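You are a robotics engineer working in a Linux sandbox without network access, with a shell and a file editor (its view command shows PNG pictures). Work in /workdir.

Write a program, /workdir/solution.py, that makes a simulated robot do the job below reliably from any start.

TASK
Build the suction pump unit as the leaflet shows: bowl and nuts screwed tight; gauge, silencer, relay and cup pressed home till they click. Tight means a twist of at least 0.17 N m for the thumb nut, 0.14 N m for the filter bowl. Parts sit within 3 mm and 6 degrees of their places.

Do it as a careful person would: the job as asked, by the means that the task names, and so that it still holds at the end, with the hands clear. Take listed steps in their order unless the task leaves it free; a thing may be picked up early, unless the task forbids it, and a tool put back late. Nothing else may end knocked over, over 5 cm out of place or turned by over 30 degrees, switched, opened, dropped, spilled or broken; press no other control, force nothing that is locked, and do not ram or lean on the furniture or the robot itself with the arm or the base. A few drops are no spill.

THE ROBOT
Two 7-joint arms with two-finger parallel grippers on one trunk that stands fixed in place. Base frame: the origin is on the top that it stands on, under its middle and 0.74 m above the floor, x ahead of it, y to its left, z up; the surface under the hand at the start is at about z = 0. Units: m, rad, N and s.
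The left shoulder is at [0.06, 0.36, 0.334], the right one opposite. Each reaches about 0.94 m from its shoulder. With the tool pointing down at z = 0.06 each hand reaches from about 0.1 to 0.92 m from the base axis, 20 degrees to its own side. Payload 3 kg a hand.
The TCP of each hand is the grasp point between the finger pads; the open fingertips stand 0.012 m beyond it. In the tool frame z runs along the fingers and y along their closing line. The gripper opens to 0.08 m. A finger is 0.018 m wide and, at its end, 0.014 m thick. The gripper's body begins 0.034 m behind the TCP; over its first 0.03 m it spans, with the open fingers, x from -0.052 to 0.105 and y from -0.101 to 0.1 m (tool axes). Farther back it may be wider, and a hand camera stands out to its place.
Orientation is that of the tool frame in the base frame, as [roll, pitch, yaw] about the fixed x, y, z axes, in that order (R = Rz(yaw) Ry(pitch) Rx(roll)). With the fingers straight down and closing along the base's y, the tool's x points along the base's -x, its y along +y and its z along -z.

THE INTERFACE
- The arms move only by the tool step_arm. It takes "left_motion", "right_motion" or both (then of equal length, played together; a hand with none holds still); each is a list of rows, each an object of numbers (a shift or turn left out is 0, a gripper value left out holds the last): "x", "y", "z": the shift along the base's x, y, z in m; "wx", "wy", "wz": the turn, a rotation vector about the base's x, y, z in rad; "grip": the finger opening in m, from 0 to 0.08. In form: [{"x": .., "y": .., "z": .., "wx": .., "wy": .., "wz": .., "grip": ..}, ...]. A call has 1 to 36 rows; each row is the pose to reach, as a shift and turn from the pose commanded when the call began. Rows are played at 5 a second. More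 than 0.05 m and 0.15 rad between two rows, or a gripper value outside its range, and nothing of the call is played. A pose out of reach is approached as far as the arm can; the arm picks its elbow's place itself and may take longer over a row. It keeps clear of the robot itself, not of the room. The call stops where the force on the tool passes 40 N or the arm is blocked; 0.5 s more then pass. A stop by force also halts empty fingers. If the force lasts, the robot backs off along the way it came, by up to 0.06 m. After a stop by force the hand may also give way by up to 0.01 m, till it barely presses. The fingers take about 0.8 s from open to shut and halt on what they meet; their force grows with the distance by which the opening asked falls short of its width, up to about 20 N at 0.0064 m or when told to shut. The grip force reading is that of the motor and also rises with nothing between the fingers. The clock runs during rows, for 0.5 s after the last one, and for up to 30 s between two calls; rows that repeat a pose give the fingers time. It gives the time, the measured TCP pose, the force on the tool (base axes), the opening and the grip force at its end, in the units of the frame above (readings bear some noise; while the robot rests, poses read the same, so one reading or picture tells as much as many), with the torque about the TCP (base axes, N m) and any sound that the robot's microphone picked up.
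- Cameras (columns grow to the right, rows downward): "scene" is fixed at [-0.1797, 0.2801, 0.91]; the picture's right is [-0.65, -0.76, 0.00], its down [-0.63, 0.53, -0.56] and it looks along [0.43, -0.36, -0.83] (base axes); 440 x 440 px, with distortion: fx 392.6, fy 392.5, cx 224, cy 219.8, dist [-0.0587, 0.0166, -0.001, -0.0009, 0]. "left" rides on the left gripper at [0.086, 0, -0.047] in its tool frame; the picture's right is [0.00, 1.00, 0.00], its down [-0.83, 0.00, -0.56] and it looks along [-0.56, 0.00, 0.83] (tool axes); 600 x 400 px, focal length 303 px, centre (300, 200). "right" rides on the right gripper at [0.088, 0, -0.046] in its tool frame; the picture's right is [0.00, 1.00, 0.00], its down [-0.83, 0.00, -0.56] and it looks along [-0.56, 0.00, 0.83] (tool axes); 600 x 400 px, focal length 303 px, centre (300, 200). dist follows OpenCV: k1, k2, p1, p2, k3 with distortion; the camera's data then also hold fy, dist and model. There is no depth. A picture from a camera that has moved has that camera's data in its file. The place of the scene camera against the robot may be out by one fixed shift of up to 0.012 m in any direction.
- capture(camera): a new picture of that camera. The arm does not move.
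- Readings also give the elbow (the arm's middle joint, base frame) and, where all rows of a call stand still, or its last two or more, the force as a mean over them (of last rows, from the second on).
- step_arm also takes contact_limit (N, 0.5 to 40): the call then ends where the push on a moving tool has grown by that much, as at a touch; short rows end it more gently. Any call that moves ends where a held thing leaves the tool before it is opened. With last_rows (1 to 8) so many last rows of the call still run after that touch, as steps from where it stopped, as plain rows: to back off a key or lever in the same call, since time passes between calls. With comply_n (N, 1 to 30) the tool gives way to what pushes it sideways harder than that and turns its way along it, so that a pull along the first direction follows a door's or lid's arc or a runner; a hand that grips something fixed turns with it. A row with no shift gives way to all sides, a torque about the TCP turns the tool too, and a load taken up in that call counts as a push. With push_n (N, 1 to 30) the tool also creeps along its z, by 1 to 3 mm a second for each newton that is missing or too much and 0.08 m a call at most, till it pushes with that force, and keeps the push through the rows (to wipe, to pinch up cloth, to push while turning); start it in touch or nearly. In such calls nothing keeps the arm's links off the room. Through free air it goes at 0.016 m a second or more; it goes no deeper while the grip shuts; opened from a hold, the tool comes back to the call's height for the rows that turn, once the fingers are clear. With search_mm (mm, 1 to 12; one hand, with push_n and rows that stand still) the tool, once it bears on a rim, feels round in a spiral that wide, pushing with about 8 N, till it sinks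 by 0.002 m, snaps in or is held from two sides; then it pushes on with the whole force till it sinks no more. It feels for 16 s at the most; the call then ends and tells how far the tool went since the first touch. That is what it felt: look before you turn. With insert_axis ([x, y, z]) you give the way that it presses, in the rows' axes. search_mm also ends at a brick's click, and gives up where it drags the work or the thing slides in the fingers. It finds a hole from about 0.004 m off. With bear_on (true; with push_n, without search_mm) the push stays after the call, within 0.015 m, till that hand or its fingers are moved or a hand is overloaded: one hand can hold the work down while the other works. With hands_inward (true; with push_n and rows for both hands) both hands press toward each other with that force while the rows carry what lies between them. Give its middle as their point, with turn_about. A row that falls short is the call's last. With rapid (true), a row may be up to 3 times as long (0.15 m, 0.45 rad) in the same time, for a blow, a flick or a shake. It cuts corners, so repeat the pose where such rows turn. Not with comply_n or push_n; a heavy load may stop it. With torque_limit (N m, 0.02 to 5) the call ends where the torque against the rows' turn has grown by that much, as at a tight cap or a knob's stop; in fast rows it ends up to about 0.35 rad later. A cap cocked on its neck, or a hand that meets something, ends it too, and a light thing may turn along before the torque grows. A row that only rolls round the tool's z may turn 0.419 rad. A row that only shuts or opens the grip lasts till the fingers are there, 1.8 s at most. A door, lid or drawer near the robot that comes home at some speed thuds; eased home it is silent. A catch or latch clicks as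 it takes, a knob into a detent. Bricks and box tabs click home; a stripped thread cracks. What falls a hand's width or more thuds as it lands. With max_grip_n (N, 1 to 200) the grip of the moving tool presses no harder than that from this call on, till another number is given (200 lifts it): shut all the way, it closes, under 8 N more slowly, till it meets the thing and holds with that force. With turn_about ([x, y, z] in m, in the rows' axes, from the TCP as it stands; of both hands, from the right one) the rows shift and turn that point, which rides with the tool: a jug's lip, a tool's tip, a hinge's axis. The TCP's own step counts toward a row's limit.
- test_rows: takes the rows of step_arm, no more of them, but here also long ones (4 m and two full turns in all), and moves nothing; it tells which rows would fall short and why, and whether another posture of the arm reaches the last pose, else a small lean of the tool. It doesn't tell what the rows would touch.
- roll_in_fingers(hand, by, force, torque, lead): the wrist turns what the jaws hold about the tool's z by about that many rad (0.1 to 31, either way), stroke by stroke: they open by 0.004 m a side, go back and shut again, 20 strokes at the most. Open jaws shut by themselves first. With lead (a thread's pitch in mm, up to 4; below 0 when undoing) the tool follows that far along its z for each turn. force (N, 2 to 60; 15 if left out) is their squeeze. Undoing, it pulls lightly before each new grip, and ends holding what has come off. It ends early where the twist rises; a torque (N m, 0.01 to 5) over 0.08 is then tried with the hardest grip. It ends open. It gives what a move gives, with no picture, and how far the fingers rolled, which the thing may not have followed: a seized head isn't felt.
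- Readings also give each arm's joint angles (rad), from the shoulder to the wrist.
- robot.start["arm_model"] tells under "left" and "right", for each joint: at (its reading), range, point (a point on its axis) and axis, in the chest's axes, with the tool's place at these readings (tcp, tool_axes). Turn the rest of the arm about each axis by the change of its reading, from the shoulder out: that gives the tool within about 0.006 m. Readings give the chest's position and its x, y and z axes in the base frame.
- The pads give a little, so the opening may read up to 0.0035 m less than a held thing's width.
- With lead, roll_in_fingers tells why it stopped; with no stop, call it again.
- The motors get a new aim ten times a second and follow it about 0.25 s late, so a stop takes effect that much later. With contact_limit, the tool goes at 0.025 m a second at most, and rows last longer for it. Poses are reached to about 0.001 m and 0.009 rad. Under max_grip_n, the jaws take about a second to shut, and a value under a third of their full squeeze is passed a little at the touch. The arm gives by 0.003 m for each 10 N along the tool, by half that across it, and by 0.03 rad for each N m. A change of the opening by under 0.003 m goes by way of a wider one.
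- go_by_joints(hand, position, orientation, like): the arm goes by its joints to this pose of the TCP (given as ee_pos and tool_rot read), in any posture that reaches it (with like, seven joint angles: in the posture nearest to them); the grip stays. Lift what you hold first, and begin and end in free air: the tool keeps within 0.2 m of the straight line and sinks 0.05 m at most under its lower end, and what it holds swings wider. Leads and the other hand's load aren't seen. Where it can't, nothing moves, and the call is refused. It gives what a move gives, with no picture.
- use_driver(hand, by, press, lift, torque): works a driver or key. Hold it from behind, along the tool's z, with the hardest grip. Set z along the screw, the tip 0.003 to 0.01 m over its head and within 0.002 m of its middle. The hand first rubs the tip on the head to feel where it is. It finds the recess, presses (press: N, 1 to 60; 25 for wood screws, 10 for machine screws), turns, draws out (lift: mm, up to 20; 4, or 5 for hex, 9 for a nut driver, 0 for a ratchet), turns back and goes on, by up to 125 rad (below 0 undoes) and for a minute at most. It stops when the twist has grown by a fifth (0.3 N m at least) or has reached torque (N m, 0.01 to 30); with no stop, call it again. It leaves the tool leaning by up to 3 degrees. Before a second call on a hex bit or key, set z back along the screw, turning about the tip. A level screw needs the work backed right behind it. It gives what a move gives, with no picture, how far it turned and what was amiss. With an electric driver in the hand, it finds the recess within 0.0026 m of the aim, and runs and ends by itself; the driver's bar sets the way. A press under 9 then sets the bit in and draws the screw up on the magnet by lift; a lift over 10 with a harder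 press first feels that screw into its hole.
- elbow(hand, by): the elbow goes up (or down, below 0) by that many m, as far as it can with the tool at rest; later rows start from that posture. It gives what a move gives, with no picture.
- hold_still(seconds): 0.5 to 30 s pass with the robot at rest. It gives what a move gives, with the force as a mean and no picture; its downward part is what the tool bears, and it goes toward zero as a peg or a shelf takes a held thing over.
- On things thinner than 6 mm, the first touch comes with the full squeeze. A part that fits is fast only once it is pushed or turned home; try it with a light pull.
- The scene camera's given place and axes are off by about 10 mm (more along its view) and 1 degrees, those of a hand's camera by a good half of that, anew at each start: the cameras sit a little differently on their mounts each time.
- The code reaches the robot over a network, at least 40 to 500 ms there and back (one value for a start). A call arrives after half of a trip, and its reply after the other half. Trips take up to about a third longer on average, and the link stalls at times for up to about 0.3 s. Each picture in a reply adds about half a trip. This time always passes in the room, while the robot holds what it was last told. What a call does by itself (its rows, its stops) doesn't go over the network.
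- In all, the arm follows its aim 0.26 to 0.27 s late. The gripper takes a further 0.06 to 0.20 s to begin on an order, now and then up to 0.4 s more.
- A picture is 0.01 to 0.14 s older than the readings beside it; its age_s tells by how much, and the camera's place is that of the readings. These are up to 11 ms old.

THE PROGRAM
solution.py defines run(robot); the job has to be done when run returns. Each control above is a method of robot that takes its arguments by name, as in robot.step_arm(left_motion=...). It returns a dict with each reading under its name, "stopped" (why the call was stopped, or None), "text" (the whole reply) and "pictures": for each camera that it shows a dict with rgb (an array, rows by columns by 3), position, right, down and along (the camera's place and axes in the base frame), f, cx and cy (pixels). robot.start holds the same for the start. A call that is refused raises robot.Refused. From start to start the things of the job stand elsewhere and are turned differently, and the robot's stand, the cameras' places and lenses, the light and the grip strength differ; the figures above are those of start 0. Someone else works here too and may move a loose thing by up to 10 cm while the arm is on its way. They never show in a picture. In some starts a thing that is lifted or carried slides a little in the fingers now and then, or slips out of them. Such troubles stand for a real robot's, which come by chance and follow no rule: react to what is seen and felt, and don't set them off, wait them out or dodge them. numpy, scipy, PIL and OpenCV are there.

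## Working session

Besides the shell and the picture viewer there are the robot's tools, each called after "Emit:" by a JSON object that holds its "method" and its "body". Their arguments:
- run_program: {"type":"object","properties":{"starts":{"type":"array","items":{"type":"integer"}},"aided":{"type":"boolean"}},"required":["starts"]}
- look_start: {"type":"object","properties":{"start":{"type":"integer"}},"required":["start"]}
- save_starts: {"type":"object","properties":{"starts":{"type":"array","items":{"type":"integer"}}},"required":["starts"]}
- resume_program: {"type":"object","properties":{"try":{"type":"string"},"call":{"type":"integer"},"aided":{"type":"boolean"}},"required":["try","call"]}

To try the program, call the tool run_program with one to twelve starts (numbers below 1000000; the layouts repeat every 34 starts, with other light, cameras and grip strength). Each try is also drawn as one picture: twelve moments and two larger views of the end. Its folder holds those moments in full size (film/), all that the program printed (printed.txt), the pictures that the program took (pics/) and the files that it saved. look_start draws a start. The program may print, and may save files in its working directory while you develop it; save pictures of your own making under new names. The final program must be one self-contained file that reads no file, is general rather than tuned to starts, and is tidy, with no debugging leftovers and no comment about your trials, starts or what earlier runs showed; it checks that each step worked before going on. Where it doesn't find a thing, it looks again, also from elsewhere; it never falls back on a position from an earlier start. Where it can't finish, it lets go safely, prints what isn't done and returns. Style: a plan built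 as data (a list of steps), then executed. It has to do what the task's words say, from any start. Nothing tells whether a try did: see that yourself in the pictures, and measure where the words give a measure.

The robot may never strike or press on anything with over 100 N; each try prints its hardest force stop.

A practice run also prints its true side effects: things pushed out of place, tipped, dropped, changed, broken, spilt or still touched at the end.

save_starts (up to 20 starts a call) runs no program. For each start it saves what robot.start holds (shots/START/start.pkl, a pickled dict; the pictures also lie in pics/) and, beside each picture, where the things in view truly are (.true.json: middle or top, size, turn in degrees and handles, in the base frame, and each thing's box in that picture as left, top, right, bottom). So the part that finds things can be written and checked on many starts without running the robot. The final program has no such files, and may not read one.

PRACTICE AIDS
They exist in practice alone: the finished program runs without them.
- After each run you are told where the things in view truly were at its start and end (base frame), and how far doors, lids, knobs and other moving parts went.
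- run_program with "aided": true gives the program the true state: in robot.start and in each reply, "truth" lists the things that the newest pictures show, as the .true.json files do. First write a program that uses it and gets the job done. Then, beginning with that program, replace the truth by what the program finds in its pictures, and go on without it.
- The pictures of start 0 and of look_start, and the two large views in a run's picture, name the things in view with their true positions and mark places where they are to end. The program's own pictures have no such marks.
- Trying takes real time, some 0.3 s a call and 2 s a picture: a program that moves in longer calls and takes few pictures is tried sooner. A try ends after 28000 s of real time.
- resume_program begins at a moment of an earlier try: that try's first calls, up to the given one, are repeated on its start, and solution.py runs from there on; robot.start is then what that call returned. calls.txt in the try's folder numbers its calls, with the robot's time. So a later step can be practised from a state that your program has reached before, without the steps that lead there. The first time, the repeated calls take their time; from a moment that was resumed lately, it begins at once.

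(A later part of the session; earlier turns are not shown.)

```bash
cd /workdir && cat src/d2_colour.py src/d3_find.py src/d4_room.py
```

```text
# ---------------------------------------------------------------- colours and templates

# Redness and blueness against green, their spread along and across that tint, and the range of log brightness.
PAINTS = {
    'red': (0.52, -0.03, 0.10, 0.03, -1.2, 2), 'orange': (0.37, -0.25, 0.10, 0.035, -0.9, 2),
    'bronze': (0.34, -0.25, 0.07, 0.025, -0.8, 0.4), 'brass': (0.19, -0.43, 0.075, 0.045, -1.1, 2),
    'amber': (0.33, -0.36, 0.08, 0.05, -0.8, 2),
    'wood': (0.16, -0.20, 0.04, 0.02, -0.8, 2), 'blue': (-0.28, 0.42, 0.08, 0.04, -1, 2),
    'glass': (-0.13, 0.13, 0.05, 0.015, -0.45, 2), 'sky': (-0.12, 0.08, 0.035, 0.012, -0.6, 2),
    'slate': (-0.07, 0.10, 0.03, 0.018, -1.5, -0.2), 'dark': (0.0, 0.02, 0.07, 0.05, -9, -0.7),
    'white': (0.0, -0.015, 0.04, 0.025, 0.18, 2), 'cream': (0.012, -0.042, 0.02, 0.015, -0.55, 2),
    'grey': (0.0, -0.005, 0.05, 0.04, -0.6, 2), 'steel': (-0.01, 0.03, 0.07, 0.06, -0.65, 2),
    'hole': (0.0, 0.01, 9, 9, -9, -0.4), 'any': (0.0, 0.01, 9, 9, -9, 9)}
LAYERS = {paint: k for k, paint in enumerate(PAINTS)}
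PLAIN = ('cream', 'grey', 'steel', 'hole', 'any')
BEARINGS, PAD = 8, 64


def grey_of(rgb):
    """The commonest near-neutral colour of a picture, which is that of the table and the walls."""
    pixels = rgb[:300:4, ::4].reshape(-1, 3).astype(float)
    pixels = np.vstack([pixels[(pixels.min(1) > 50) & (pixels.max(1) < 250)], np.ones(3)])
    tints, grey = pixels / pixels.mean(1, keepdims=True), np.ones(3)
    for width in (0.12, 0.06, 0.04, 0.04):
        weight = np.exp(-(norm(tints - grey) / width) ** 2)
        grey = weight @ tints / weight.sum()
    return grey


def colour_features(rgb, grey):
    """Redness and blueness against green, and log brightness against the table nearby, for each pixel."""
    balanced = cv2.GaussianBlur(rgb.astype(np.float32), (0, 0), 0.7) / grey.astype(np.float32)
    red, green, blue = cv2.split(cv2.resize(balanced, None, fx=1 / 8, fy=1 / 8, interpolation=cv2.INTER_AREA) + 1)
    ground = (blue < 1.03 * green) & (blue > 0.55 * green) & (red < 1.4 * green) & (red > 0.5 * np.percentile(red, 70))
    weight = ground.astype(np.float32) + np.float32(1e-4)
    for _ in range(2):
        total, count = (cv2.GaussianBlur(a, (0, 0), 3.5) + 0.05 * cv2.GaussianBlur(a, (0, 0), 12)
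                        for a in (weight * red, weight))
        level = total / count
        weight = ground / (1 + (np.log(red / level) / 0.12) ** 2) + np.float32(1e-4)
    red, green, blue = cv2.split(balanced)
    level, bright = cv2.resize(level, red.shape[::-1]), np.maximum(np.maximum(red, green), blue)
    scale = bright + 0.15 * level
    return (red - green) / scale, (blue - green) / scale, np.log((bright + 0.05 * level) / (1.05 * level))


@lru_cache(7)
def layers(view):
    """For each pixel of a padded picture, how well it matches each paint, and an edge of each bearing."""
    red, blue, light = colour_features(view.rgb, np.median(view.camera.greys, 0))
    maps = []
    for r, b, along, athwart, low, high in PAINTS.values():
        c, s = unit([r, b]).astype(np.float32)
        miss = ((((red - r) * c + (blue - b) * s) / along) ** 2 + (((blue - b) * c - (red - r) * s) / athwart) ** 2
                + (np.maximum(np.maximum(low - light, light - high), 0) / 0.07) ** 2)
        maps.append(1 / (1 + (miss / 4) ** 2))
    logs = cv2.GaussianBlur(np.log(view.rgb + np.float32(25)), (0, 0), 1.0)
    dx, dy = (cv2.Sobel(logs, -1, *order) / 8 for order in ((1, 0), (0, 1)))
    xx, xy, yy = (np.einsum('...i,...i', *pair) for pair in ((dx, dx), (dx, dy), (dy, dy)))
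    energy, coherence = xx + yy, np.hypot(xx - yy, 2 * xy) + 1e-9
    ridge = energy / (energy + 0.025 ** 2) * np.sqrt(energy / (cv2.dilate(energy, np.ones((5, 5))) + 1e-9))
    for bearing in np.arange(BEARINGS, dtype=np.float32) * np.pi / BEARINGS:
        agreement = ((xx - yy) * np.cos(2 * bearing) + 2 * xy * np.sin(2 * bearing)) / coherence
        maps.append(ridge * np.maximum(agreement, 0) ** 2)
    stack = np.full((len(maps), *(view.size[::-1] + 2 * PAD)), 50, np.uint8)
    fingers = np.zeros(view.size[::-1], np.uint8)
    for solid in view.fingers[0].shape.solids:
        corners = view.project(apply(view.tool, np.vstack([solid.lower, solid.upper])))
        cv2.fillConvexPoly(fingers, cv2.convexHull(corners.astype(np.int32)), 1)
    for layer, values in zip(stack, maps):
        layer[PAD:-PAD, PAD:-PAD] = np.where(fingers, 50, 255 * values)
    return stack


@cache
def template(shape, direction):
    """Where a shape seen from a direction has its paints, its edges, and the background just outside it."""
    count = 48 if shape.radius < 0.08 else 120
    eye = shape.middle + unit(direction) * max(0.22, 2.5 * shape.radius)
    facing = (shape.normals * unit(eye - shape.skin)).sum(1)
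    seen = np.flatnonzero(facing > 0.05)
    seen = seen[~shape.hides(eye, shape.skin[seen])]
    area = {paint: facing[seen][shape.paints[seen] == paint].sum() for paint in set(shape.paints[seen])}
    weights = facing[seen] * [(0.01 if paint == 'any' else area[paint] ** -0.5) for paint in shape.paints[seen]]
    faces = seen[np.argsort(shape.paints[seen], kind='stable')]
    faces = faces[spread(weights[np.argsort(shape.paints[seen], kind='stable')], count)[0]]

    index = shape.edges_from(eye)
    tail, run = shape.tail[index], shape.head[index] - shape.tail[index]
    which, t = spread(norm(np.cross(run, unit(eye - tail))), 6 * count)
    points, run, owners = tail[which] + t * run[which], unit(run[which]), shape.owner[index][which]
    seen = ~shape.hides(eye, points)
    points, run, owners = points[seen], run[seen], owners[seen]
    edges = spread(np.ones(len(points)), count)[0]

    aside = unit(np.cross(run, eye - points)) * max(0.003, 0.06 * shape.radius)
    halo, paints = np.vstack([points + aside, points - aside]), np.tile([shape.solids[k].paint for k in owners], 2)
    outside = ~shape.hides(eye, 2 * halo - eye)
    vivid = outside & ~np.isin(paints, PLAIN)
    ring = spread(vivid + 1e-6 * outside + 1e-12, count // 2)[0]
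    ring_layers = [LAYERS[paint if vivid.any() else 'white'] for paint in paints[ring]]
    return (np.vstack([shape.skin[faces], points[edges], halo[ring]]), run[edges],
            np.array([LAYERS[paint] for paint in shape.paints[faces]] + [0] * count + ring_layers))


def scan(view, shape, poses, shifts=((0, 0),), thinning=1):
    """How well a picture shows a shape at each pose, moved by each shift in pixels: paint, edges and clear halo."""
    back = np.einsum('nji,nj->ni', poses[:, :3, :3], view.eye - poses[:, :3, 3]) - shape.middle
    directions, which = np.unique(np.rint(unit(back) * (7 if shape.radius < 0.08 else 2)), axis=0, return_inverse=True)
    points, run, layer = (np.array(part)[which.ravel(), ::thinning]
                          for part in zip(*[template(shape, tuple(d)) for d in directions]))
    count, rot = run.shape[1], np.swapaxes(poses[:, :3, :3], 1, 2)
    points = points @ rot + poses[:, None, :3, 3]
    normal = across(view, points[:, count:2 * count], run @ rot)[1]
    bearing = np.rint(np.arctan2(normal[..., 1], normal[..., 0]) / np.pi * BEARINGS).astype(int) % BEARINGS
    layer[:, count:2 * count] = len(PAINTS) + bearing
    stack, shifts = layers(view), np.asarray(shifts)
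    reach = np.abs(shifts).max()
    uv = np.clip(np.floor(view.project(points)) + PAD, reach, view.size + 2 * PAD - 1 - reach).astype(int)
    flat = (layer * stack.shape[1] + uv[..., 1]) * stack.shape[2] + uv[..., 0]
    values = stack.take(flat.T[:, :, None].astype(np.int32) + (shifts @ [1, stack.shape[2]]).astype(np.int32))
    paint, edges, halo = (part.sum(0, np.uint16) / (255 * len(part)) for part in np.split(values, [count, 2 * count]))
    return paint, edges, 1 - halo


def likeness(view, shape, poses, shifts=((0, 0),)):
    paint, edges, clear = scan(view, shape, poses, shifts)
    return paint * edges * clear


# ---------------------------------------------------------------- finding the parts

BOARD_TOP = 0.008


@cache
def stances(kind):
    """The poses in which a part may rest on a level face, with its middle above the origin."""
    rots = []
    for tilt in kind.tilts:
        level = tilt in (0, 180)
        span = 360 / (kind.sides or 360) if level else 180 if tilt == 90 and kind.flips else 360
        rots += [turn(2, np.radians(bearing)) @ turn(1, np.radians(tilt)) for bearing in np.arange(0, span, 15)]
    rots = np.array(rots)
    origins = -rots @ kind.shape.middle
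    origins[:, 2] = -(kind.shape.corners @ rots[:, 2].T).min(0)
    return frame(rots, origins)


def facing(view, poses, kind):
    """The poses of a round part, spun about its axis to show the camera the same side always."""
    if kind.sides:
        return poses
    eye = np.einsum('nji,nj->ni', poses[:, :3, :3], view.eye - poses[:, :3, 3])
    return poses @ spin(np.arctan2(eye[:, 1], eye[:, 0]))


def search(kind, views, poses, offsets, count=1):
    """The poses, each moved by its best offset, that all the views show best, and their likeness."""
    middle = apply(poses, [kind.shape.middle]).mean((0, 1))
    total = np.ones((len(poses), len(offsets)))
    for view in views:
        shifts = np.rint(view.project(middle + offsets) - view.project(middle)).astype(int).clip(-PAD, PAD)
        shifts, index = np.unique(shifts, axis=0, return_inverse=True)
        total *= likeness(view, kind.shape, facing(view, poses, kind), shifts)[:, index.ravel()] + 0.01
    best = np.argsort(-total.max(1))[:count]
    return shift(offsets[total[best].argmax(1)]) @ poses[best], total[best].max(1) ** (1 / len(views))


def merit(thing, views):
    """How well the views bear out a thing at its pose, from 0 to 1."""
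    scores = []
    for view in views:
        paint, _, clear = (part[0, 0] for part in scan(view, thing.shape, thing.pose[None]))
        match = Match(view, thing, 1.5, pitch=2.0)
        scores.append(paint * clear * (match.weight * np.exp(-match.miss ** 2)).sum() / (len(match.miss) + 3))
    return float(np.exp(np.log(np.array(scores) + 0.01).mean()))


def patches(view, paint, least, greatest):
    """The middles of the patches of a paint whose radius, on the table, lies between two sizes in millimetres."""
    layer = layers(view)[LAYERS[paint], PAD:-PAD, PAD:-PAD]
    mask = cv2.morphologyEx((layer > 130).astype(np.uint8), cv2.MORPH_CLOSE, np.ones((3, 3)))
    depth = cv2.distanceTransform(mask, cv2.DIST_L2, 3)
    v, u = np.nonzero((depth == cv2.dilate(depth, np.ones((7, 7)))) & (depth > 1.5))
    uv = np.c_[u, v] + 0.5
    spots = view.on_level(uv, 0.02)
    pixel = ((spots - view.eye) @ view.pose[:3, 2]) / view.focal
    radius, kept = depth[v, u] * pixel, []
    for k in np.argsort(-radius):
        if radius[k] > least * MM and pixel[k] < 0.0018 and all(
                norm(spots[k] - spots[j]) > max(0.01, 1.3 * radius[j]) for j in kept):
            kept.append(k)
    return uv[[k for k in kept if radius[k] < greatest * MM]]


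def sightings(view, name, allowed):
    """Parts of one kind that a picture may show, each with its merit. allowed() tells which places to try."""
    kind, found = KINDS[name], []
    for paint, sizes in kind.marks.items():
        uvs = patches(view, paint, *sizes)
        poses = shift(0, 0, kind.perch * MM + BOARD_TOP / 2) @ stances(kind)
        anchors = apply(poses, [kind.shape.centre_of(paint)])[:, 0]
        slack = 0.04 if kind.shape.radius > 0.05 else 0.012
        offsets = lattice(ticks(slack, 0.003), ticks(slack, 0.003), [0])
        for uv in uvs[allowed(view.on_level(uvs, 0.02))]:
            spots = view.on_level(np.tile(uv, (len(anchors), 1)), anchors[:, 2:])
            best, scores = search(kind, [view], shift(spots - anchors) @ poses, offsets, 2)
            for pose in best[scores > 0.12]:
                resting = pose, [1, 1, 0.003, 0.2, 0.2, 1], np.eye(3)
                thing = fit(Thing(name, kind.shape, pose), [view], (3, 2, 1.5), prior=resting)
                found.append((merit(thing, [view]), thing))
    return found


def flipped(thing):
    """A part whose ends are alike, counted from its other end."""
    return thing.at(thing.pose @ about(thing.shape.middle, turn(0, np.pi)))


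def levelled(thing):
    """A part set flat on its foot on the table or a board, or None if it is far from that."""
    rot = swing(thing.axis, UP) @ thing.pose[:3, :3]
    pose = frame(rot, thing.centre - rot @ thing.shape.middle)
    level = min((0, BOARD_TOP), key=lambda z: abs(z - pose[2, 3]))
    if angle_between(thing.axis, UP) > 0.3 or abs(level - pose[2, 3]) > 0.004:
        return None
    pose[2, 3] = level
    return thing.at(pose)


def polish(thing, views, freedom=FREE, occluders=()):
    """A part fitted to the pictures, after a search for its spin and then again from near its place."""
    kind = KINDS[thing.name]
    thing = fit(thing, views, (4, 3, 2), freedom, occluders)
    spins = np.arange(0, 2 * np.pi / kind.sides, 0.06) if kind.sides else [0.0]
    offsets = lattice(*[ticks(0.002, 0.001)] * 3) * freedom[:3]
    pose = search(kind, views, thing.pose @ spin(spins), np.unique(offsets, axis=0))[0][0]
    return fit(thing.at(pose), views, (2, 1.5, 1.5), freedom, occluders)


def study(name, views, centre, occluders=(), reach=0.012):
    """The pose of a part near a point that some close pictures bear out best, and its merit."""
    kind = KINDS[name]
    poses = stances(kind).copy()
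    poses[:, :3, 3] += centre - apply(poses, [kind.shape.middle])[:, 0]
    rough = search(kind, views, poses, lattice(*[ticks(reach, 0.004)] * 3), 24)[0]
    results = []
    for pose in search(kind, views, rough, lattice(*[ticks(0.003, 0.0015)] * 3), 6)[0]:
        thing = polish(Thing(name, kind.shape, pose), views, FREE, occluders)
        thing = flipped(thing) if kind.flips and thing.axis[2] < 0 else thing
        sunk = max(0, -thing.bottom - 0.001)
        results.append((merit(thing, views) * (1 + 0.05 * thing.axis[2] ** 9) * np.exp(-sunk / 0.01), thing))
    for thing in [flat for _, thing in sorted(results, key=first, reverse=True) if (flat := levelled(thing))][:2]:
        thing = polish(thing, views, FLAT, occluders)
        results.append((1.2 * merit(thing, views), thing))
    return max(results, key=first)


# ---------------------------------------------------------------- finding the large things

def locate(thing, views, low, high, step=0.04, allowed=None):
    """Where on the table a large thing stands, between two corners of (x, y, yaw), searched from coarse to fine."""
    steps = np.array([step, step, step / thing.shape.radius])
    cells = lattice(*[np.arange(a, b + s / 2, s) for a, b, s in zip(low, high, steps)])
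    if allowed:
        cells = cells[allowed(np.c_[cells[:, :2], np.zeros(len(cells))])]
    while True:
        poses = frame(turn(2, cells[:, 2]), np.c_[cells[:, :2], np.zeros(len(cells))])
        evidence = np.zeros(len(cells))
        for view in views:
            uv = view.project(apply(poses, [thing.shape.middle])[:, 0])
            near = np.flatnonzero((np.abs(uv - view.centre) < view.centre + 80).all(1))
            for part in np.array_split(near, len(near) // 1000 + 1) if len(near) else ():
                paint, edges, clear = scan(view, thing.shape, poses[part], thinning=3 if steps[0] > 0.008 else 1)
                evidence[part] += (paint + clear / 2 + min(1.5, 0.008 / steps[0]) * (edges - 0.2) - 0.6)[:, 0]
        if steps[0] < 0.003:
            return thing.at(poses[evidence.argmax()])
        best, steps = cells[np.argsort(-evidence)[:int(8 + 1500 * steps[0])]], steps / 2
        cells = np.unique((best[:, None] + lattice(*[(-1, 0, 1)] * 3) * steps).reshape(-1, 3).round(6), axis=0)


def agreement(thing, views, occluders=()):
    """The share of a thing's edges in view that the pictures show where they should be."""
    matches = [Match(view, thing, 2, occluders, pitch=5) for view in views]
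    return sum((m.weight * np.exp(-m.miss ** 2 / 2)).sum() for m in matches) / (sum(len(m.miss) for m in matches) + 20)


def either_way(thing, views, occluders=()):
    """A large thing fitted to the pictures as it stands and turned by half a turn, whichever agrees better."""
    options = [fit(thing.at(thing.pose @ spin(angle)), views, (6, 4, 3, 2), FLAT, occluders) for angle in (0, np.pi)]
    return max(options, key=lambda option: agreement(option, views, occluders))


def relocate(thing, views, reach, swivel):
    """A large thing sought near its pose, so far to either side and so far turned."""
    place = np.r_[thing.pose[:2, 3], np.arctan2(thing.pose[1, 0], thing.pose[0, 0])]
    margin = np.array([reach, reach, swivel])
    return locate(thing, views, place - margin, place + margin, reach / 3)


def anchor(views):
    """Ties a camera to its hand by the pads, which stay sharp in a blend of its pictures while all else blurs."""
    last, half = views[-1], views[-1].opening / 2 / MM
    blend = np.mean([view.rgb for view in views], 0)
    view = View({**last.picture, 'rgb': blend}, last.camera, last.tool, last.opening)
    view.fingers, light = [], np.log(cv2.GaussianBlur(blend.mean(2), (0, 0), 1.5) + 20)
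    pads = Thing('pads', Shape(*[block(17.5, 9.15, -5.6, 9.23, 'dark', (0, s * (half + 4.575))) for s in (1, -1)]), view.tool)
    points, directions, _ = outline(view, pads, pitch=4)
    normal = across(view, apply(pads.pose, points), directions @ pads.pose[:3, :3].T)[1]
    offsets = lattice(ticks(0.018, 0.001), ticks(0.018, 0.001), ticks(0.018, 0.003)) @ view.pose[:3, :3].T
    rim, inside = (view.project(apply(pads.pose, p) + offsets[:, None]) for p in (points, pads.shape.skin[::4]))
    steps = np.abs(sample(light, rim + 2 * normal) - sample(light, rim - 2 * normal)).clip(0, 0.5)
    pose = shift(offsets[(steps.mean(1) - 0.3 * sample(light, inside).mean(1)).argmax()]) @ pads.pose
    pads = fit(pads.at(pose), [view], (4, 3, 2, 2), prior=(pose, [1, 1, 1, 0.03, 0.03, 0.03], np.eye(3)))
    view.camera.anchor = Match(view, pads, 1.5)
    view.camera.mount = inv(view.tool) @ shift(view.tool[:3, 3] - pads.pose[:3, 3]) @ view.pose


def calibrate(guesses, views, overviews):
    """The chassis's pose, found together with the mounts of the cameras from pictures all round it."""
    def alone(guess, view):
        thing = fit(relocate(guess, [view], 0.036, 0.12), [view], (8, 6, 5, 4, 3, 2, 2))
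        return agreement(thing, [view]), thing

    cameras = list({view.camera: None for view in views})
    for camera in cameras:
        anchor([view for view in overviews + views if view.camera is camera])
    chassis = max(guesses, key=lambda guess: sum(alone(guess, view)[0] for view in views[:2]))
    matches = [Match(view, thing, 2) for view in views for score, thing in [alone(chassis, view)] if score > 0.4]
    for reach in (50, 50, 20, 10, 5, 2):
        for match in matches + [camera.anchor for camera in cameras]:
            match.reach = reach
        chassis = solve(chassis, matches, FLAT, cameras)
    chassis = fit(chassis, views, (5, 4, 4, 3, 3, 2), FLAT, cameras=cameras)
    return fit(chassis, views + overviews, (4, 3, 3, 2, 2, 1.5, 1.5), FLAT, cameras=cameras)


def wall_foot(views):
    """The y of the line where the side wall meets the table, or None if the pictures show no such line."""
    xs, ys = np.arange(0.0, 0.5, 0.006), np.arange(-1.3, -0.46, 0.001)
    points = lattice(xs, ys, [0])
    strength, count = np.zeros(len(ys)), np.full(len(ys), 1e-6)
    for view in views:
        light = np.log(sample(view.fine, view.project(points)).sum(1) + 5000.0).reshape(len(xs), -1)
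        fall = cv2.GaussianBlur(-np.gradient(light, axis=1), (0, 0), 1.5)
        seen = view.shows(points, (FEET,)).reshape(len(xs), -1)
        rows = seen.sum(0) > 0.6 * len(xs)
        strength[rows] += np.nanpercentile(np.where(seen, -fall, np.nan)[:, rows], 25, axis=0)
        count[rows] += 1
    strength /= count
    return ys[strength.argmax()] if strength.max() > 0.005 else None
```

```bash
cd /workdir && cat src/e_body.py src/f_bench.py
```

```text
# ---------------------------------------------------------------- the robot

class Body:
    """The robot's controls and its latest readings."""

    def __init__(self, robot):
        self.robot, self.reading = robot, robot.start
        self.limits = {h: np.sort(np.array(robot.start['arm_model'][h]['range']).T * JOINT_SIGNS[h] + JOINT_OFFSETS, 0)
                       for h in HANDS}

    def call(self, control, **arguments):
        try:
            reply = getattr(self.robot, control)(**arguments)
        except self.robot.Refused as refusal:
            raise Trouble(f'{control} was refused: {refusal}') from None
        if 'clock' in reply:
            self.reading = reply
        return reply

    def joints(self, hand):
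        return np.array(self.reading[hand + '_joint angles']) * JOINT_SIGNS[hand] + JOINT_OFFSETS

    def pose(self, hand):
        rot = Rotation.from_euler('xyz', self.reading[hand + '_tool_rot']).as_matrix()
        return frame(rot, self.reading[hand + '_ee_pos'])

    def opening(self, hand):
        return self.reading[hand + '_opening']

    def heard_click(self):
        return any(sound in str(self.reading.get('heard')) for sound in ('click', 'snap'))

    def grip(self, hand, opening):
        self.call('step_arm', **{hand + '_motion': [{'grip': float(np.clip(opening, 0, 0.08))}]})

    def glide(self, hand, pose, pace=0.02, **options):
        """Moves the tool straight to a pose, by so many metres a row. Tells whether it got there without a stop."""
        start = self.pose(hand)
        way = np.r_[pose[:3, 3] - start[:3, 3], rotvec(pose[:3, :3] @ start[:3, :3].T)]
        count = min(36, int(max(norm(way[:3]) / pace, norm(way[3:]) / 0.1)) + 1)
        rows = [dict(zip(('x', 'y', 'z', 'wx', 'wy', 'wz'), (way * (k + 1) / count).tolist())) for k in range(count)]
        reply = self.call('step_arm', **{hand + '_motion': rows}, **options)
        return not reply['stopped'] and norm(self.pose(hand)[:3, 3] - pose[:3, 3]) < 0.005

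    def settle(self, hand, pose, point, axis):
        """Trims the tool's pose until a point that rides with it is in line with its goal along an axis."""
        for _ in range(4):
            if norm(np.cross(apply(self.pose(hand), point) - apply(pose, point), axis)) < 0.0003:
                return
            self.glide(hand, between(self.pose(hand), pose, [0.6])[0])

    def swing_to(self, hand, q):
        """Goes by the joints, in pieces short enough for the robot to keep to the way. Tells whether it agreed."""
        start = self.joints(hand)
        for pieces in range(1, 7):
            stops = np.linspace(start, q, 8 * pieces + 1)
            track = forward(hand, stops)[:, 7, :3, 3]
            legs = [track[8 * k:8 * k + 9] for k in range(pieces)]
            if all(norm(leg - np.linspace(leg[0], leg[-1], 9)).max() < 0.12
                   and leg[:, 2].min() > leg[[0, -1], 2].min() - 0.03 for leg in legs):
                break
        for stop in stops[8::8]:
            pose = forward(hand, stop)[7]
            try:
                reply = self.call('go_by_joints', hand=hand, position=pose[:3, 3].tolist(), orientation=euler(pose),
                                  like=((stop - JOINT_OFFSETS) * JOINT_SIGNS[hand]).tolist())
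            except Trouble:
                return False
            if reply['stopped']:
                raise Trouble(reply['stopped'])
        return True


# ---------------------------------------------------------------- what is known about the bench

HEADINGS = np.arange(12) * np.pi / 6
SURE = 0.25


def fence(*solids):
    return Thing('fence', Shape(*solids, spacing=1))


# Routes keep above LOW_ZONE. Until the room has been measured, they also keep out of the zones where it might be.
LOW_ZONE = fence(slab(-200, 800, -1400, 700, 0, 50))
UNKNOWN_ZONES = fence(
    slab(-200, 800, -1400, 700, 0, 110), slab(700, 900, -1400, 900, 0, 1500),
    Solid(slab(450, 900, -1400, 400, 0, 0).lower, slab(650, 900, -1400, 400, 0, 320).upper, 'grey'))


def overlap(a, b):
    return min(a.distance(b.centre), b.distance(a.centre)) < 0.003


def behind_balls(eye, points, balls, radii):
    """Whether any of some balls lies between an eye and each point."""
    rays = points - eye
    along = np.clip(rays @ (balls - eye).T / (rays * rays).sum(1)[:, None], 0, 1)
    return (norm(eye + along[..., None] * rays[:, None] - balls) < radii).any(1)


class Bench:
    """The room and the work as the cameras have shown them, and the ways to move and look among them."""

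    def __init__(self, body, kit):
        self.body, self.kit, self.held = body, Counter(kit), None
        self.cameras = {h: Camera(h, inv(body.pose(h)) @ given_pose(body.reading['pictures'][h])) for h in HANDS}
        self.shunned = {hand: [] for hand in HANDS}
        self.wall, self.furniture, self.screens = -0.52, [UNKNOWN_ZONES], [FEET, POLE]
        self.chassis, self.boards, self.fitted = None, [], []
        self.leads, self.last_seen = {}, {}

    # ---- the model

    def unfitted(self):
        """How many parts of each kind must be lying about."""
        return self.kit - Counter(part.name for part in self.fitted + [self.held] if part)

    def loose(self):
        """The likeliest reading of the leads: no two parts in one place, and no more of a kind than there are."""
        kept, left = [], self.unfitted()
        for lead in sorted(self.leads, key=self.leads.get, reverse=True):
            if left[lead.name] and not any(overlap(lead, other) for other in kept):
                kept.append(lead)
                left[lead.name] -= 1
        return kept

    def assembly(self, without=None):
        """The chassis and the parts fitted to it, whose poses are kept in its frame."""
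        parts = [t.at(self.chassis.pose @ t.pose) for t in self.fitted if t is not without]
        return [self.chassis] + parts if self.chassis else []

    def things(self, without=None):
        return self.assembly(without) + [t for t in self.boards + self.loose() if t is not without]

    def space(self, hand, things, other_q=None, transit=False):
        walls = [fence(slab(-1000, 1000, -2000, self.wall / MM, 0, 1500))] + self.furniture + [LOW_ZONE] * transit
        other_q = RESTS[OTHER[hand]][0] if other_q is None else other_q
        return Space(hand, self.body.limits[hand], walls, things, other_q, self.shunned[hand])

    def forget(self, thing):
        self.leads = {lead: score for lead, score in self.leads.items() if not overlap(lead, thing)}

    # ---- moving

    def travel(self, hand, postures, load=None):
        """Takes an arm through free air to the first of some postures that it can get to, and tells which."""
        body, opening = self.body, self.body.opening(hand)
        space = self.space(hand, self.things(), body.joints(OTHER[hand]), transit=True)

        def slide_to(q):
            if np.abs(q - body.joints(hand)).max() > 0.01:
                body.glide(hand, forward(hand, q)[7], contact_limit=8)

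        slide_to(space.roomier(body.joints(hand), opening, load))
        for k, q in enumerate(postures[:5]):
            goal = space.roomier(q, opening, load)
            way = space.route(body.joints(hand), goal, opening, load)
            for stop in way or ():
                if not body.swing_to(hand, stop):
                    self.shunned[hand].append(stop)
                    break
            else:
                if way:
                    if goal is not q:
                        slide_to(q)
                    return k
        raise Trouble(f'the {hand} arm found no way')

    def park(self, hand):
        if np.abs(self.body.joints(hand) - RESTS[hand])[:, :6].max(1).min() > 0.1:
            self.travel(hand, RESTS[hand])

    # ---- looking

    def snap(self, hand):
        picture = self.body.call('capture', camera=hand)['pictures'][hand]
        return View(picture, self.cameras[hand], self.body.pose(hand), self.body.opening(hand))

    def look(self, target, distance, tilt, hands=None, headings=HEADINGS, unlike=(), cover=None):
        """A picture of a point from about that far off and that far from plumb, or None if no camera gets there.

        It is taken from another side than the views in unlike, and shows as many of the points in cover as it can.
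        """
        target = np.asarray(target, float)
        reach, heading, pitch, lean = lattice(distance * np.array([1, 1.25, 1.55]), headings,
                                              tilt + np.array([0, -0.25, 0.25, 0.5]), (0, 0.4, -0.4)).T
        rots = turn(2, heading) @ turn(0, lean) @ turn(1, np.arccos(MOUNT[2, 2]) - pitch) @ DOWN
        tools = frame(rots, target - reach[:, None] * (rots @ MOUNT[:3, 2]) - rots @ MOUNT[:3, 3])
        eyes = tools @ MOUNT
        costs = 2 * np.abs(angle_between(-eyes[:, :3, 2], UP) - tilt) + 8 * (reach - distance)
        for view in unlike:
            costs += 3 * np.maximum(0, 0.9 - angle_between(eyes[:, :3, 2], view.pose[:3, 2]))
            costs += np.maximum(0, 1.2 - angle_between(eyes[:, :3, 0], view.pose[:3, 0]))
        if cover is not None:
            local = apply(inv(eyes), cover[norm(cover - target) < 0.35])
            costs -= 3 * (np.abs(local[..., :2]) < local[..., 2:] * [0.8, 0.5]).all(-1).mean(1)
        near = [t for t in self.things() if t.distance(target) > 0.008]
        for thing, offset in product(self.screens + near, ((0.012, 0, 0), (-0.012, 0, 0), (0, 0.012, 0), (0, -0.012, 0))):
            costs += thing.hides(eyes[:, :3, 3], np.tile(target + offset, (len(eyes), 1)))
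        for hand in hands or sorted(HANDS, key=lambda h: norm(BASES[h] - target) + 0.1 * (h == 'left')):
            space = self.space(hand, self.things(), transit=True)
            usable = np.flatnonzero(space.hand_gap(tools, 0.08) > 0.02)
            usable = usable[np.argsort(costs[usable])[:150]]
            which, q = space.solutions(tools[usable], 0.2)
            prices = costs[usable][which] + 0.3 * np.abs(q - self.body.joints(hand)).max(1)
            postures = [q for _, k, q in space.choices(which, q, prices, 0.02)
                        if not self.behind_arm(hand, q, eyes[usable[k], :3, 3], target[None])[0]]
            try:
                if postures:
                    self.park(OTHER[hand])
                    self.travel(hand, postures)
                    return self.snap(hand)
            except Trouble:
                continue
        return None

    @staticmethod
    def behind_arm(hand, q, eye, points):
        upper = BALL_LINKS <= 4
        return behind_balls(eye, points, link_balls(forward(hand, q))[upper], BALL_RADII[upper])

    def look_round(self, target, sights, hands=None):
        """Pictures of a point from different sides, one for each distance and tilt as far as they can be had."""
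        views = []
        for distance, tilt in sights:
            views += filter(None, [self.look(target, distance, tilt, hands, unlike=views)])
        return views

    def sweep(self, distance, tilt, least, near=None):
        """Pictures that cover the table, those near a point first, till no patch of so many unseen spots is left."""
        unseen = lattice(np.arange(-0.02, 0.6, 0.025), np.arange(self.wall + 0.02, 0.36, 0.025), [0.02])
        unseen = unseen[np.min([t.distance(unseen) for t in self.screens], 0) > 0.012]
        while len(unseen):
            crowd = (norm(unseen[:, None] - unseen) < 0.6 * distance).sum(1)
            if crowd.max() < least:
                return
            target = unseen[(crowd / (1 if near is None else 0.03 + norm(unseen - near))).argmax()]
            view, done = self.look(target, distance, tilt, cover=unseen), norm(unseen - target) < 0.06
            if view:
                seen = view.shows(unseen, self.screens, 30) & (norm(unseen - view.eye) < 1.4 * distance)
                for hand in HANDS:
                    seen &= ~self.behind_arm(hand, self.body.joints(hand), view.eye, unseen)
                done |= seen
                yield view
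            unseen = unseen[~done]

    # ---- getting to know the bench

    def survey(self):
        """Finds the room, the chassis, the boards and the parts, and calibrates the cameras on the chassis."""
        self.park('left')
        walls = [self.look((0.3, -0.6, 0), 0.45, 0.75, ['right'], [-QUARTER])]
        if walls[0] is None:
            raise Trouble('the side wall could not be looked at')
        self.wall = (wall_foot(walls) or self.wall - 0.025) + 0.025
        fronts = self.front_views(0.42)
        overviews = list(self.sweep(0.34, 0, 12))
        self.find_chassis(overviews)
        self.wall = wall_foot(walls + overviews) or self.wall
        self.find_furniture(fronts)
        self.find_boards(overviews)
        for view in overviews:
            self.notice(view, KINDS)

    def find_furniture(self, views):
        leaflet, panel = Thing('leaflet', LEAFLET), Thing('panel', PANEL)
        for distance in (0.5, 0.36, None):
            options = [[locate(leaflet, views, (0.54, y, -1.8), (0.72, y + 0.08, -1.35)) for y in self.wall + ticks(0.2, 0.1) + 0.4],
                       [locate(panel, views, (0.35, self.wall + 0.6, 0), (0.6, self.wall + 1.0, 0), 0.02)]]
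            leaflet, panel = (max((fit(t, views, (5, 4, 3, 2), FLAT) for t in kind), key=lambda t: agreement(t, views))
                              for kind in options)
            if min(agreement(leaflet, views), agreement(panel, views)) > 0.3:
                break
            if not distance:
                raise Trouble('the leaflet and the switch panel were not made out')
            views = self.front_views(distance) or views
        stand = Thing('stand', LEAFLET_STAND, leaflet.pose)
        back = max(0.7, apply(stand.pose, stand.shape.corners)[:, 0].max())
        self.furniture = [stand, panel, fence(slab(back / MM, 1200, -1400, 900, 0, 1500))]
        self.screens = self.screens + [stand, panel]

    def front_views(self, distance):
        return [view for y, hand in ((self.wall + 0.42, 'right'), (self.wall + 0.85, 'left'))
                if (view := self.look((0.5, y, 0), distance, 0.55, [hand, OTHER[hand]], [0, 0.4, -0.4]))]

    def find_chassis(self, views):
        rough = locate(Thing('chassis', CHASSIS), views, (0.1, self.wall + 0.1, -np.pi), (0.5, 0.25, np.pi))
        self.chassis = rough
        sights = ((0.24, 0.58), (0.24, 0.3), (0.16, 0.58), (0.18, 0.75))
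        close = [view for hand in HANDS for view in self.look_round(rough.centre - 0.02 * UP, sights, [hand])]
        if not close:
            raise Trouble('the chassis could not be looked at')
        options = [rough.at(rough.pose @ spin(angle)) for angle in (0, np.pi)]
        self.chassis = calibrate(options, close, views)
        if agreement(self.chassis, close) < 0.35:
            raise Trouble('the chassis was not made out')

    def find_boards(self, views):
        for _ in range(2):
            taken = [self.chassis] + self.boards
            rough = locate(Thing('board', SMALL_BOARD), views, (0.1, self.wall + 0.05, 0), (0.5, 0.3, np.pi),
                           allowed=lambda spots: np.min([t.distance(spots) for t in taken], 0) > 0.05)
            options = [either_way(relocate(Thing('board', shape, rough.pose @ spin(angle)), views, 0.045, 0.15), views)
                       for shape, angle in product((SMALL_BOARD, LARGE_BOARD), (0, QUARTER))]
            self.boards.append(max(options, key=lambda board: agreement(board, views)))

    # ---- finding the parts

    def notice(self, view, names, on_chassis=False):
        """Notes the parts of some kinds that a picture seems to show."""
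        solid = self.screens + ([] if on_chassis else [self.chassis])

        def allowed(spots):
            inside = (spots[:, 0] > -0.1) & (spots[:, 0] < 0.7) & (spots[:, 1] > self.wall) & (spots[:, 1] < 0.5)
            seen = view.shows(spots, self.screens)
            return inside & seen & (np.min([t.distance(spots * [1, 1, 0.2]) for t in solid], 0) > 0)

        for name in names:
            for score, thing in sightings(view, name, allowed):
                rivals = [lead for lead in self.leads if lead.name == name and overlap(lead, thing)]
                if score > max([0.2] + [self.leads[lead] for lead in rivals]) and not self.in_assembly(thing):
                    self.leads = {lead: s for lead, s in self.leads.items() if lead not in rivals} | {thing: score}

    def in_assembly(self, thing):
        """Whether a supposed part is really a piece of the chassis or one of the parts fitted to it."""
        return any(t.distance(thing.centre) < (0.015 if t.name == thing.name else 0) for t in self.assembly())

    def missing(self):
        return list(self.unfitted() - Counter(lead.name for lead in self.loose()))

    def examine(self, lead):
        """Looks closely at a lead from two sides, and corrects or drops it and the leads round it."""
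        views = self.look_round(lead.centre, [(0.16, 0.58)] * 2)
        self.last_seen[lead.name] = lead.centre
        if len(views) < 2:
            del self.leads[lead]
            return []
        self.boards = [either_way(b, views, self.things(b)) if b.distance(lead.centre) < 0.06 else b for b in self.boards]
        studied = []
        for old in [t for t in self.leads if norm(t.centre - lead.centre) < 0.13]:
            occluders = self.screens + [t for t in self.things() if t.name in KINDS and not overlap(t, old)] + [self.chassis]
            if old is lead or all(view.shows(old.centre[None], occluders, 35)[0] for view in views):
                del self.leads[old]
                score, thing = study(old.name, views, old.centre, occluders)
                if score > SURE:
                    self.leads[thing] = score + 0.15
                    studied += [thing] * (old is lead)
        for view in views:
            self.notice(view, set(self.missing() + [lead.name] * (not studied)))
        return studied

    def follow_leads(self, name):
        for _ in range(6):
            leads = [t for t in self.loose() if t.name == name] or [t for t in self.leads if t.name == name]
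            if not leads:
                return None
            for thing in self.examine(max(leads, key=self.leads.get)):
                if thing in self.loose():
                    return thing
                self.leads.pop(thing, None)
        return None

    def find(self, name):
        """A loose part of a kind, seen closely just now. If no lead is borne out, the table is searched again."""
        if thing := self.follow_leads(name):
            return thing
        for distance, tilt in ((0.28, 0.1), (0.24, 0.55)):
            for view in self.sweep(distance, tilt, 1, self.last_seen.get(name)):
                self.notice(view, set(self.missing() + [name]), on_chassis=True)
                if thing := self.follow_leads(name):
                    return thing
        raise Trouble(f'no {name} was found')

    def refit_chassis(self, view, occluders=()):
        """Corrects the chassis's pose from a close picture, and tells how far that moved it."""
        old, occluders = self.chassis, [*occluders, *self.assembly()[1:]]
        new = fit(old, [view], (3, 2, 1.5), FLAT, occluders)
        if agreement(new, [view], occluders) < 0.45:
            sought = [fit(relocate(old, [view], *span), [view], (5, 3, 2, 1.5), FLAT, occluders)
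                      for span in ((0.015, 0.1), (0.1, 0.4))]
            new = max([new] + sought, key=lambda option: agreement(option, [view], occluders))
        if agreement(new, [view], occluders) < 0.25:
            raise Trouble('the chassis is not where it was')
        self.chassis = new
        return norm(new.cloud() - old.cloud()).max()
```

```bash
cd /workdir && cat src/g_planner.py src/i_plan.py
```

```text
# ---------------------------------------------------------------- choosing grasps

CRUISE = 0.105
STANDOFF = 0.12
HANDOVER_COST = 3.0
MEETING_PLACES = np.array([(0.37, 0.0, 0.22), (0.42, 0.0, 0.29), (0.46, 0.03, 0.37)])
STROKE = 2.7


@dataclass(eq=False)
class Grasp:
    """How the tool holds a part: its pose in the part's frame, and the width between the pads."""
    shape: Shape
    pose: np.ndarray
    width: float
    cost: float = 0.0

    @property
    def slant(self):
        return angle_between(self.pose[:3, 2], -UP)

    @property
    def load(self):
        return apply(inv(self.pose), self.shape.corners)

    @cached_property
    def span(self):
        """The opening with which the fingers pass freely along the tool's axis."""
        points = apply(inv(self.pose), self.shape.cloud)
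        passed = (np.abs(points[:, 0]) < 0.0105) & (points[:, 2] < 0.013)
        return 2 * np.abs(points[passed, 1]).max(initial=self.width / 2) + 0.009


@dataclass
class Approach:
    """Ways for a hand to come straight down to a grasp: tool poses, and for each the posture high above it."""
    cost: float
    hand: str
    grasp: Grasp
    opening: float
    rise: float
    tools: list
    hovers: list


@dataclass
class Meeting:
    """A way to pass a part: the giver's posture, the taker's postures before it closes in, and the taker's grasp."""
    cost: float
    giving: np.ndarray
    taking: list
    grasp: Grasp


@cache
def grasps(kind):
    """The grasps that a kind of part allows, from above, aslant, from the side and from below."""
    found = []
    for (rank, (height, width, *phase)), slant, depth in product(enumerate(kind.holds), range(-165, 181, 15), (1, 4, 7)):
        pose = spin(np.radians(sum(phase))) @ frame(turn(1, np.radians(slant)) @ DOWN, height * MM * UP)
        grasp = Grasp(kind.shape, pose @ shift(0, 0, -depth * MM), width * MM, 0.2 * rank + 0.03 * depth)
        points, boxes = apply(inv(grasp.pose), kind.shape.cloud), hand_boxes(grasp.width + 0.002)
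        if box_distance(boxes, points).min() > 0 and box_distance(boxes[:len(PALM_BOXES)], points).min() > 0.007:
            found.append(grasp)
    return found


def spins(kind, count=24):
    """The turns about its axis that leave a part looking the same."""
    count = kind.sides or count
    return spin(np.arange(count) * 2 * np.pi / count)


def pinch(gaps, least, ample=0.008):
    """The cost of going through narrow gaps."""
    return np.where(gaps > least, 1.5 * np.maximum(0, 1 - gaps / ample) ** 2, np.inf)


def rise_from(bottom):
    return max(0.05, CRUISE - bottom)


def descent(space, grasp, tools, opening, rise, costs=0.0, turning=0.0):
    """The best approach to any of some tool poses, leaving the wrist free to turn on so far; None if there is none."""
    costs = costs + np.zeros(len(tools))
    wrists = apply(tools, [[0, 0, -0.207]])[:, 0] - BASES[space.hand] - 0.334 * UP
    gaps = np.where(np.isfinite(costs) & (norm(wrists) < 0.83), 1.0, -1.0)
    for height in (0, 0.012, 0.03, 0.06, rise):
        live = np.flatnonzero(gaps > 0.0008)
        if len(live):
            gaps[live] = np.minimum(gaps[live], space.hand_gap(shift(0, 0, height) @ tools[live], opening, reach=0.008))
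    live = np.flatnonzero(gaps > 0.0008)
    if not len(live):
        return None
    which, q = space.solutions(tools[live])
    which = live[which]
    costs = (costs + pinch(gaps, 0.0008))[which] + 2 * (q[:, 6] + turning > space.limits[1, 6] - 0.04)
    ways = []
    for cost, k, posture in space.choices(which, q, costs)[:8]:
        line = follow(space.hand, posture, shift(np.outer([0.33, 0.67, 1], rise * UP)) @ tools[k])
        if space.joint_room(line).min() > 0.04 and space.arm_gap(line).min() > 0.012:
            ways.append((max(cost, space.strain(line[-1]) + cost - space.strain(posture)), tools[k], line[-1]))
        if len(ways) == 4:
            break
    if not ways:
        return None
    costs, tools, hovers = zip(*sorted(ways, key=first))
    return Approach(costs[0], space.hand, grasp, opening, rise, tools, hovers)


@cache
def fine_hand_model(opening):
    fingers, rest = hand_boxes(opening, fingers_only=True), np.reshape(PALM_BOXES + WRIST_BOXES, (-1, 3, 2)) * MM
    return np.vstack([fingers, rest]), np.vstack([box_points(fingers, 0.003), box_points(rest, 0.01)])


def hands_gap(poses, opening, other_opening):
    """The least room between a hand and the other one at some poses in its tool frame."""
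    (boxes, points), (other_boxes, other_points) = (fine_hand_model(round(o, 3)) for o in (opening, other_opening))
    return min(box_distance(boxes, apply(poses, other_points)).min(),
               box_distance(other_boxes, apply(inv(poses), points)).min())


@cache
def mates(kind, held, wanted):
    """The spins of a grasp by which a second hand can take a held part, the best first, each with its cost."""
    found, backs = [], shift(np.outer([0.008, 0.016, 0.028, 0.045, 0.07], UP))
    for pose in spins(kind, 4) @ wanted.pose:
        relative = inv(held.pose) @ pose
        if relative[2, 2] < 0.4 and (gap := hands_gap(relative[None], held.width, wanted.span)) > 0.002:
            gap = min(gap, hands_gap(relative @ inv(backs), held.width, wanted.span),
                      hands_gap(backs @ relative, held.span, wanted.width))
            if gap > 0.002:
                found.append((2 * pinch(gap, 0.002) + 0.3 * abs(relative[1, 1]), Grasp(kind.shape, pose, wanted.width)))
    return sorted(found, key=first)


class Planner:
    """Finds the best chain of grasps that takes a part to its seat: in one hand, or passed once or twice."""

    def __init__(self, bench, part, seat):
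        self.bench, self.part, self.seat, self.kind = bench, part, seat, KINDS[part.name]
        self.others = bench.things(without=part)
        for name in ('space', 'picking', 'seating', 'meeting'):
            setattr(self, name, cache(getattr(self, name)))

    def space(self, hand, with_part=None):
        """A hand's surroundings, with the part where it lies, in its seat, or left out."""
        part = {'lying': [self.part], 'seated': [self.part.at(self.seat)], None: []}[with_part]
        return self.bench.space(hand, self.others + part)

    def pick_poses(self, grasp):
        """The tool poses of a grasp on the loose part that do not lean too far, and the cost of each lean."""
        poses = [self.part.pose]
        if self.kind.flips and abs(self.part.axis[2]) < 0.5:
            poses.append(flipped(self.part).pose)
        if not self.kind.sides:
            poses = [pose @ spin(np.arctan2(pose[2, 1], pose[2, 0])) for pose in poses]
        tools = np.vstack([pose @ spins(self.kind) @ grasp.pose for pose in poses])
        lean, skew = angle_between(tools[:, :3, 2], -UP), np.abs(tools[:, 2, 1])
        fair = (lean < 0.9) & (skew < 0.55)
        return tools[fair], (lean[fair] / 0.6) ** 2 + 2 * skew[fair] ** 2

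    def picking(self, hand, grasp):
        tools, costs = self.pick_poses(grasp)
        ways = []
        for opening, extra in ((grasp.span + 0.008, 0), (grasp.span - 0.001, 0.1)):
            way = descent(self.space(hand, 'lying'), grasp, tools, min(opening, 0.08), rise_from(self.part.bottom), costs + extra)
            ways += [way] * (way is not None)
            if way and way.cost < costs.min() + 0.9:
                break
        return min(ways, key=lambda way: way.cost, default=None)

    def seating(self, hand, grasp):
        tools = self.seat @ spins(self.kind) @ grasp.pose
        shut = self.space(hand).hand_gap(tools, grasp.width, reach=0.002)
        costs = np.where(shut > 0.0008, (grasp.slant / 0.52) ** 2, np.inf)
        return descent(self.space(hand, 'seated'), grasp, tools, grasp.span - 0.002, rise_from(self.seat[2, 3]), costs)

    def meeting(self, giver, held, wanted):
        taker, side = OTHER[giver], 1 if giver == 'right' else -1
        for price, grasp in mates(self.kind, held, wanted)[:2]:
            relative = inv(held.pose) @ grasp.pose
            across = unit(UP - relative[:3, 2])
            ahead = unit(np.cross(across, np.cross(UP + relative[:3, 2] + [1e-3, 0, 0], across)))
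            level = np.diag([-side, side, -1]) @ np.array([np.cross(across, ahead), across, ahead])
            place, yaw, roll, pitch = lattice(range(len(MEETING_PLACES)), (0, 0.45, -0.45), (0, 0.4, -0.4), HEADINGS).T
            givers = frame(turn(2, yaw) @ turn(0, roll) @ turn(1, pitch) @ level, MEETING_PLACES[place.astype(int)])
            fair = np.flatnonzero(np.maximum(givers[:, 2, 2], (givers @ relative)[:, 2, 2]) < 0.2)
            costs = 0.2 * place[fair]
            for hand, tools in ((giver, givers[fair]), (taker, givers[fair] @ relative @ shift(0, 0, -STANDOFF))):
                which, q = self.space(hand).solutions(tools, 0.35)
                least = np.full(len(fair), np.inf)
                np.minimum.at(least, which, self.space(hand).strain(q))
                costs += least
            for k in np.argsort(costs)[:12]:
                if postures := self.meeting_postures(giver, held, givers[fair[k]], givers[fair[k]] @ relative):
                    return Meeting(price + costs[k] / 2, *postures, grasp)
        return None

    def meeting_postures(self, giver, held, giving, taking):
        """Postures from which the giver can draw back and the taker can close in, or None."""
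        postures = [None]
        for hand, start, way in ((giver, giving, -STANDOFF), (OTHER[giver], taking @ shift(0, 0, -STANDOFF), STANDOFF)):
            space = self.bench.space(hand, self.others, postures[0], transit=True)
            alone = self.bench.space(hand, self.others, transit=True)
            line = start @ shift(np.outer([0, 0.33, 0.67, 1], way * UP))
            if space.hand_gap(line[:1], 0.06)[0] < 0.015 or alone.hand_gap(line, 0.06, held.load).min() < 0.015:
                return None
            lines = [follow(hand, q, line) for _, _, q in space.choices(*space.solutions(line[:1]), 0, 0.025)[:4]]
            postures = [q[0] for q in lines if alone.joint_room(q).min() > 0.05 and alone.arm_gap(q).min() > 0.015]
            if not postures:
                return None
            if hand == giver:
                offered = postures[0]
        return offered, postures

    def chains(self, held):
        """Each hand that may begin, with the grasps that follow one another and the least that they cost."""
        every = grasps(self.kind)
        upright = [g for g in every if g.slant < 0.3]
        sideways = [g for g in every if round(np.degrees(g.slant)) in (90, 135, 180)]
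        tails = [()] + [(g,) for g in upright] + [(a, b) for a in sideways for b in upright if b.slant < 0.1]
        prices = [sum(g.cost + HANDOVER_COST for g in tail) + sum((g.slant / 0.52) ** 2 for g in tail[-1:]) for tail in tails]
        if held:
            starts = [(0, held.hand, held.grasp)]
        else:
            starts = [(g.cost + costs.min(), hand, g) for g in every if len(costs := self.pick_poses(g)[1]) for hand in HANDS]
        return sorted(((cost + (price if tail else (slant / 0.52) ** 2), hand, (grasp, *tail))
                       for cost, hand, grasp in starts for slant in [grasp.slant]
                       for price, tail in zip(prices, tails) if tail or slant < 0.85), key=first)

    def best(self, held=None):
        """The moves of the cheapest chain: a pick unless the part is held, the meetings, and the seating."""
        best, least = None, np.inf
        for bound, hand, chain in self.chains(held):
            if bound + 1.0 >= least:
                break
            hands = [hand, OTHER[hand], hand][:len(chain)]
            passes = list(zip(hands, chain, chain[1:]))
            if not (last := self.seating(hands[-1], chain[-1])) or not (held or self.picking(hand, chain[0])):
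                continue
            moves = [] if held else [self.picking(hand, chain[0])]
            cost = sum(m.cost for m in moves + [last]) + sum(g.cost for g in chain) + HANDOVER_COST * len(passes)
            if cost + 0.5 >= least or not all(mates(self.kind, a, b) for _, a, b in passes):
                continue
            if cost + sum(mates(self.kind, a, b)[0][0] + 0.8 for _, a, b in passes) < least:
                meetings = [self.meeting(*one) for one in passes]
                if all(meetings) and (cost := cost + sum(m.cost for m in meetings)) < least:
                    best, least = moves + meetings + [last], cost
        if best is None:
            raise Trouble(f'there is no way to bring the {self.part.name} to its place')
        return best

    def from_above(self, opening, turning=0.0, grasp=None):
        """The best approach from straight above to the seated part, with room to turn it by so much if asked."""
        ways = []
        upright = [grasp] if grasp else [g for g in grasps(self.kind) if g.slant < 0.1 and g.cost < 0.25]
        for hand, grasp in product(HANDS, upright):
            space, tools = self.space(hand, None), self.seat @ spin(np.arange(24) * np.pi / 12) @ grasp.pose
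            gaps = space.hand_gap(tools, opening - 0.007 * (turning > 0), reach=0.008)
            swept = np.min([np.roll(gaps, k) for k in range(int(np.ceil(turning / (np.pi / 12))) + 1)], 0)
            costs = grasp.cost + 2 * pinch(swept, 0.0003) + 0.5 * (gaps.min() < 0.001)
            ways.append(descent(space, grasp, tools, opening, rise_from(self.seat[2, 3]), costs, turning))
        if not any(ways):
            raise Trouble(f'no hand can get at the {self.part.name} from above')
        return min(filter(None, ways), key=lambda way: way.cost)


# ---------------------------------------------------------------- the job

PLAN = [
    Step('rubber pad', NEST, entry=27, rest=8.5, home=8.5),
    Step('vacuum pump', NEST, entry=27, rest=20.5, home=20.5),
    Step('clamp plate', NEST, entry=77, rest=42.3, home=42.3),
    Step('thumb nut', STUD_A, entry=63.3, rest=53.4, home=47.3, finish='screw', pitch=1, torque=0.25),
    Step('thumb nut', STUD_B, entry=63.3, rest=53.4, home=47.3, finish='screw', pitch=1, torque=0.25),
    Step('valve coil', VALVE, entry=81.5, rest=36.6, home=36.6),
    Step('filter element', FILTER, entry=48, rest=32.5, home=32.5),
    Step('thumb nut', VALVE, entry=81.5, rest=72.5, home=66.6, finish='screw', pitch=1, torque=0.25),
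    Step('filter bowl', FILTER, entry=62.5, rest=31.3, home=25.4, finish='screw', pitch=2, torque=0.22),
    Step('bronze silencer', VENT, entry=31.6, rest=19, home=15.5, finish='press'),
    Step('vacuum gauge', PORT, entry=33.3, rest=20.5, home=17, finish='press'),
    Step('suction cup', BARB, entry=42, rest=36, home=33.2, finish='press'),
    Step('relay', SOCKET, entry=24.2, rest=17, home=14, finish='press')]


def run(robot):
    fitter, left = Fitter(robot, [step.part for step in PLAN]), list(PLAN)
    try:
        fitter.bench.survey()
        while left:
            fitter.carry_out(left[0])
            left.pop(0)
    except Trouble as trouble:
        print(f'Stopped: {trouble}. Not done: ' + ', '.join(step.part for step in left))
    for tidy in (fitter.set_down, partial(fitter.bench.park, 'left'), partial(fitter.bench.park, 'right')):
        try:
            tidy()
        except Trouble as trouble:
            print(f'While clearing the hands: {trouble}.')
    if not left:
        print('The pump unit is built.')
```

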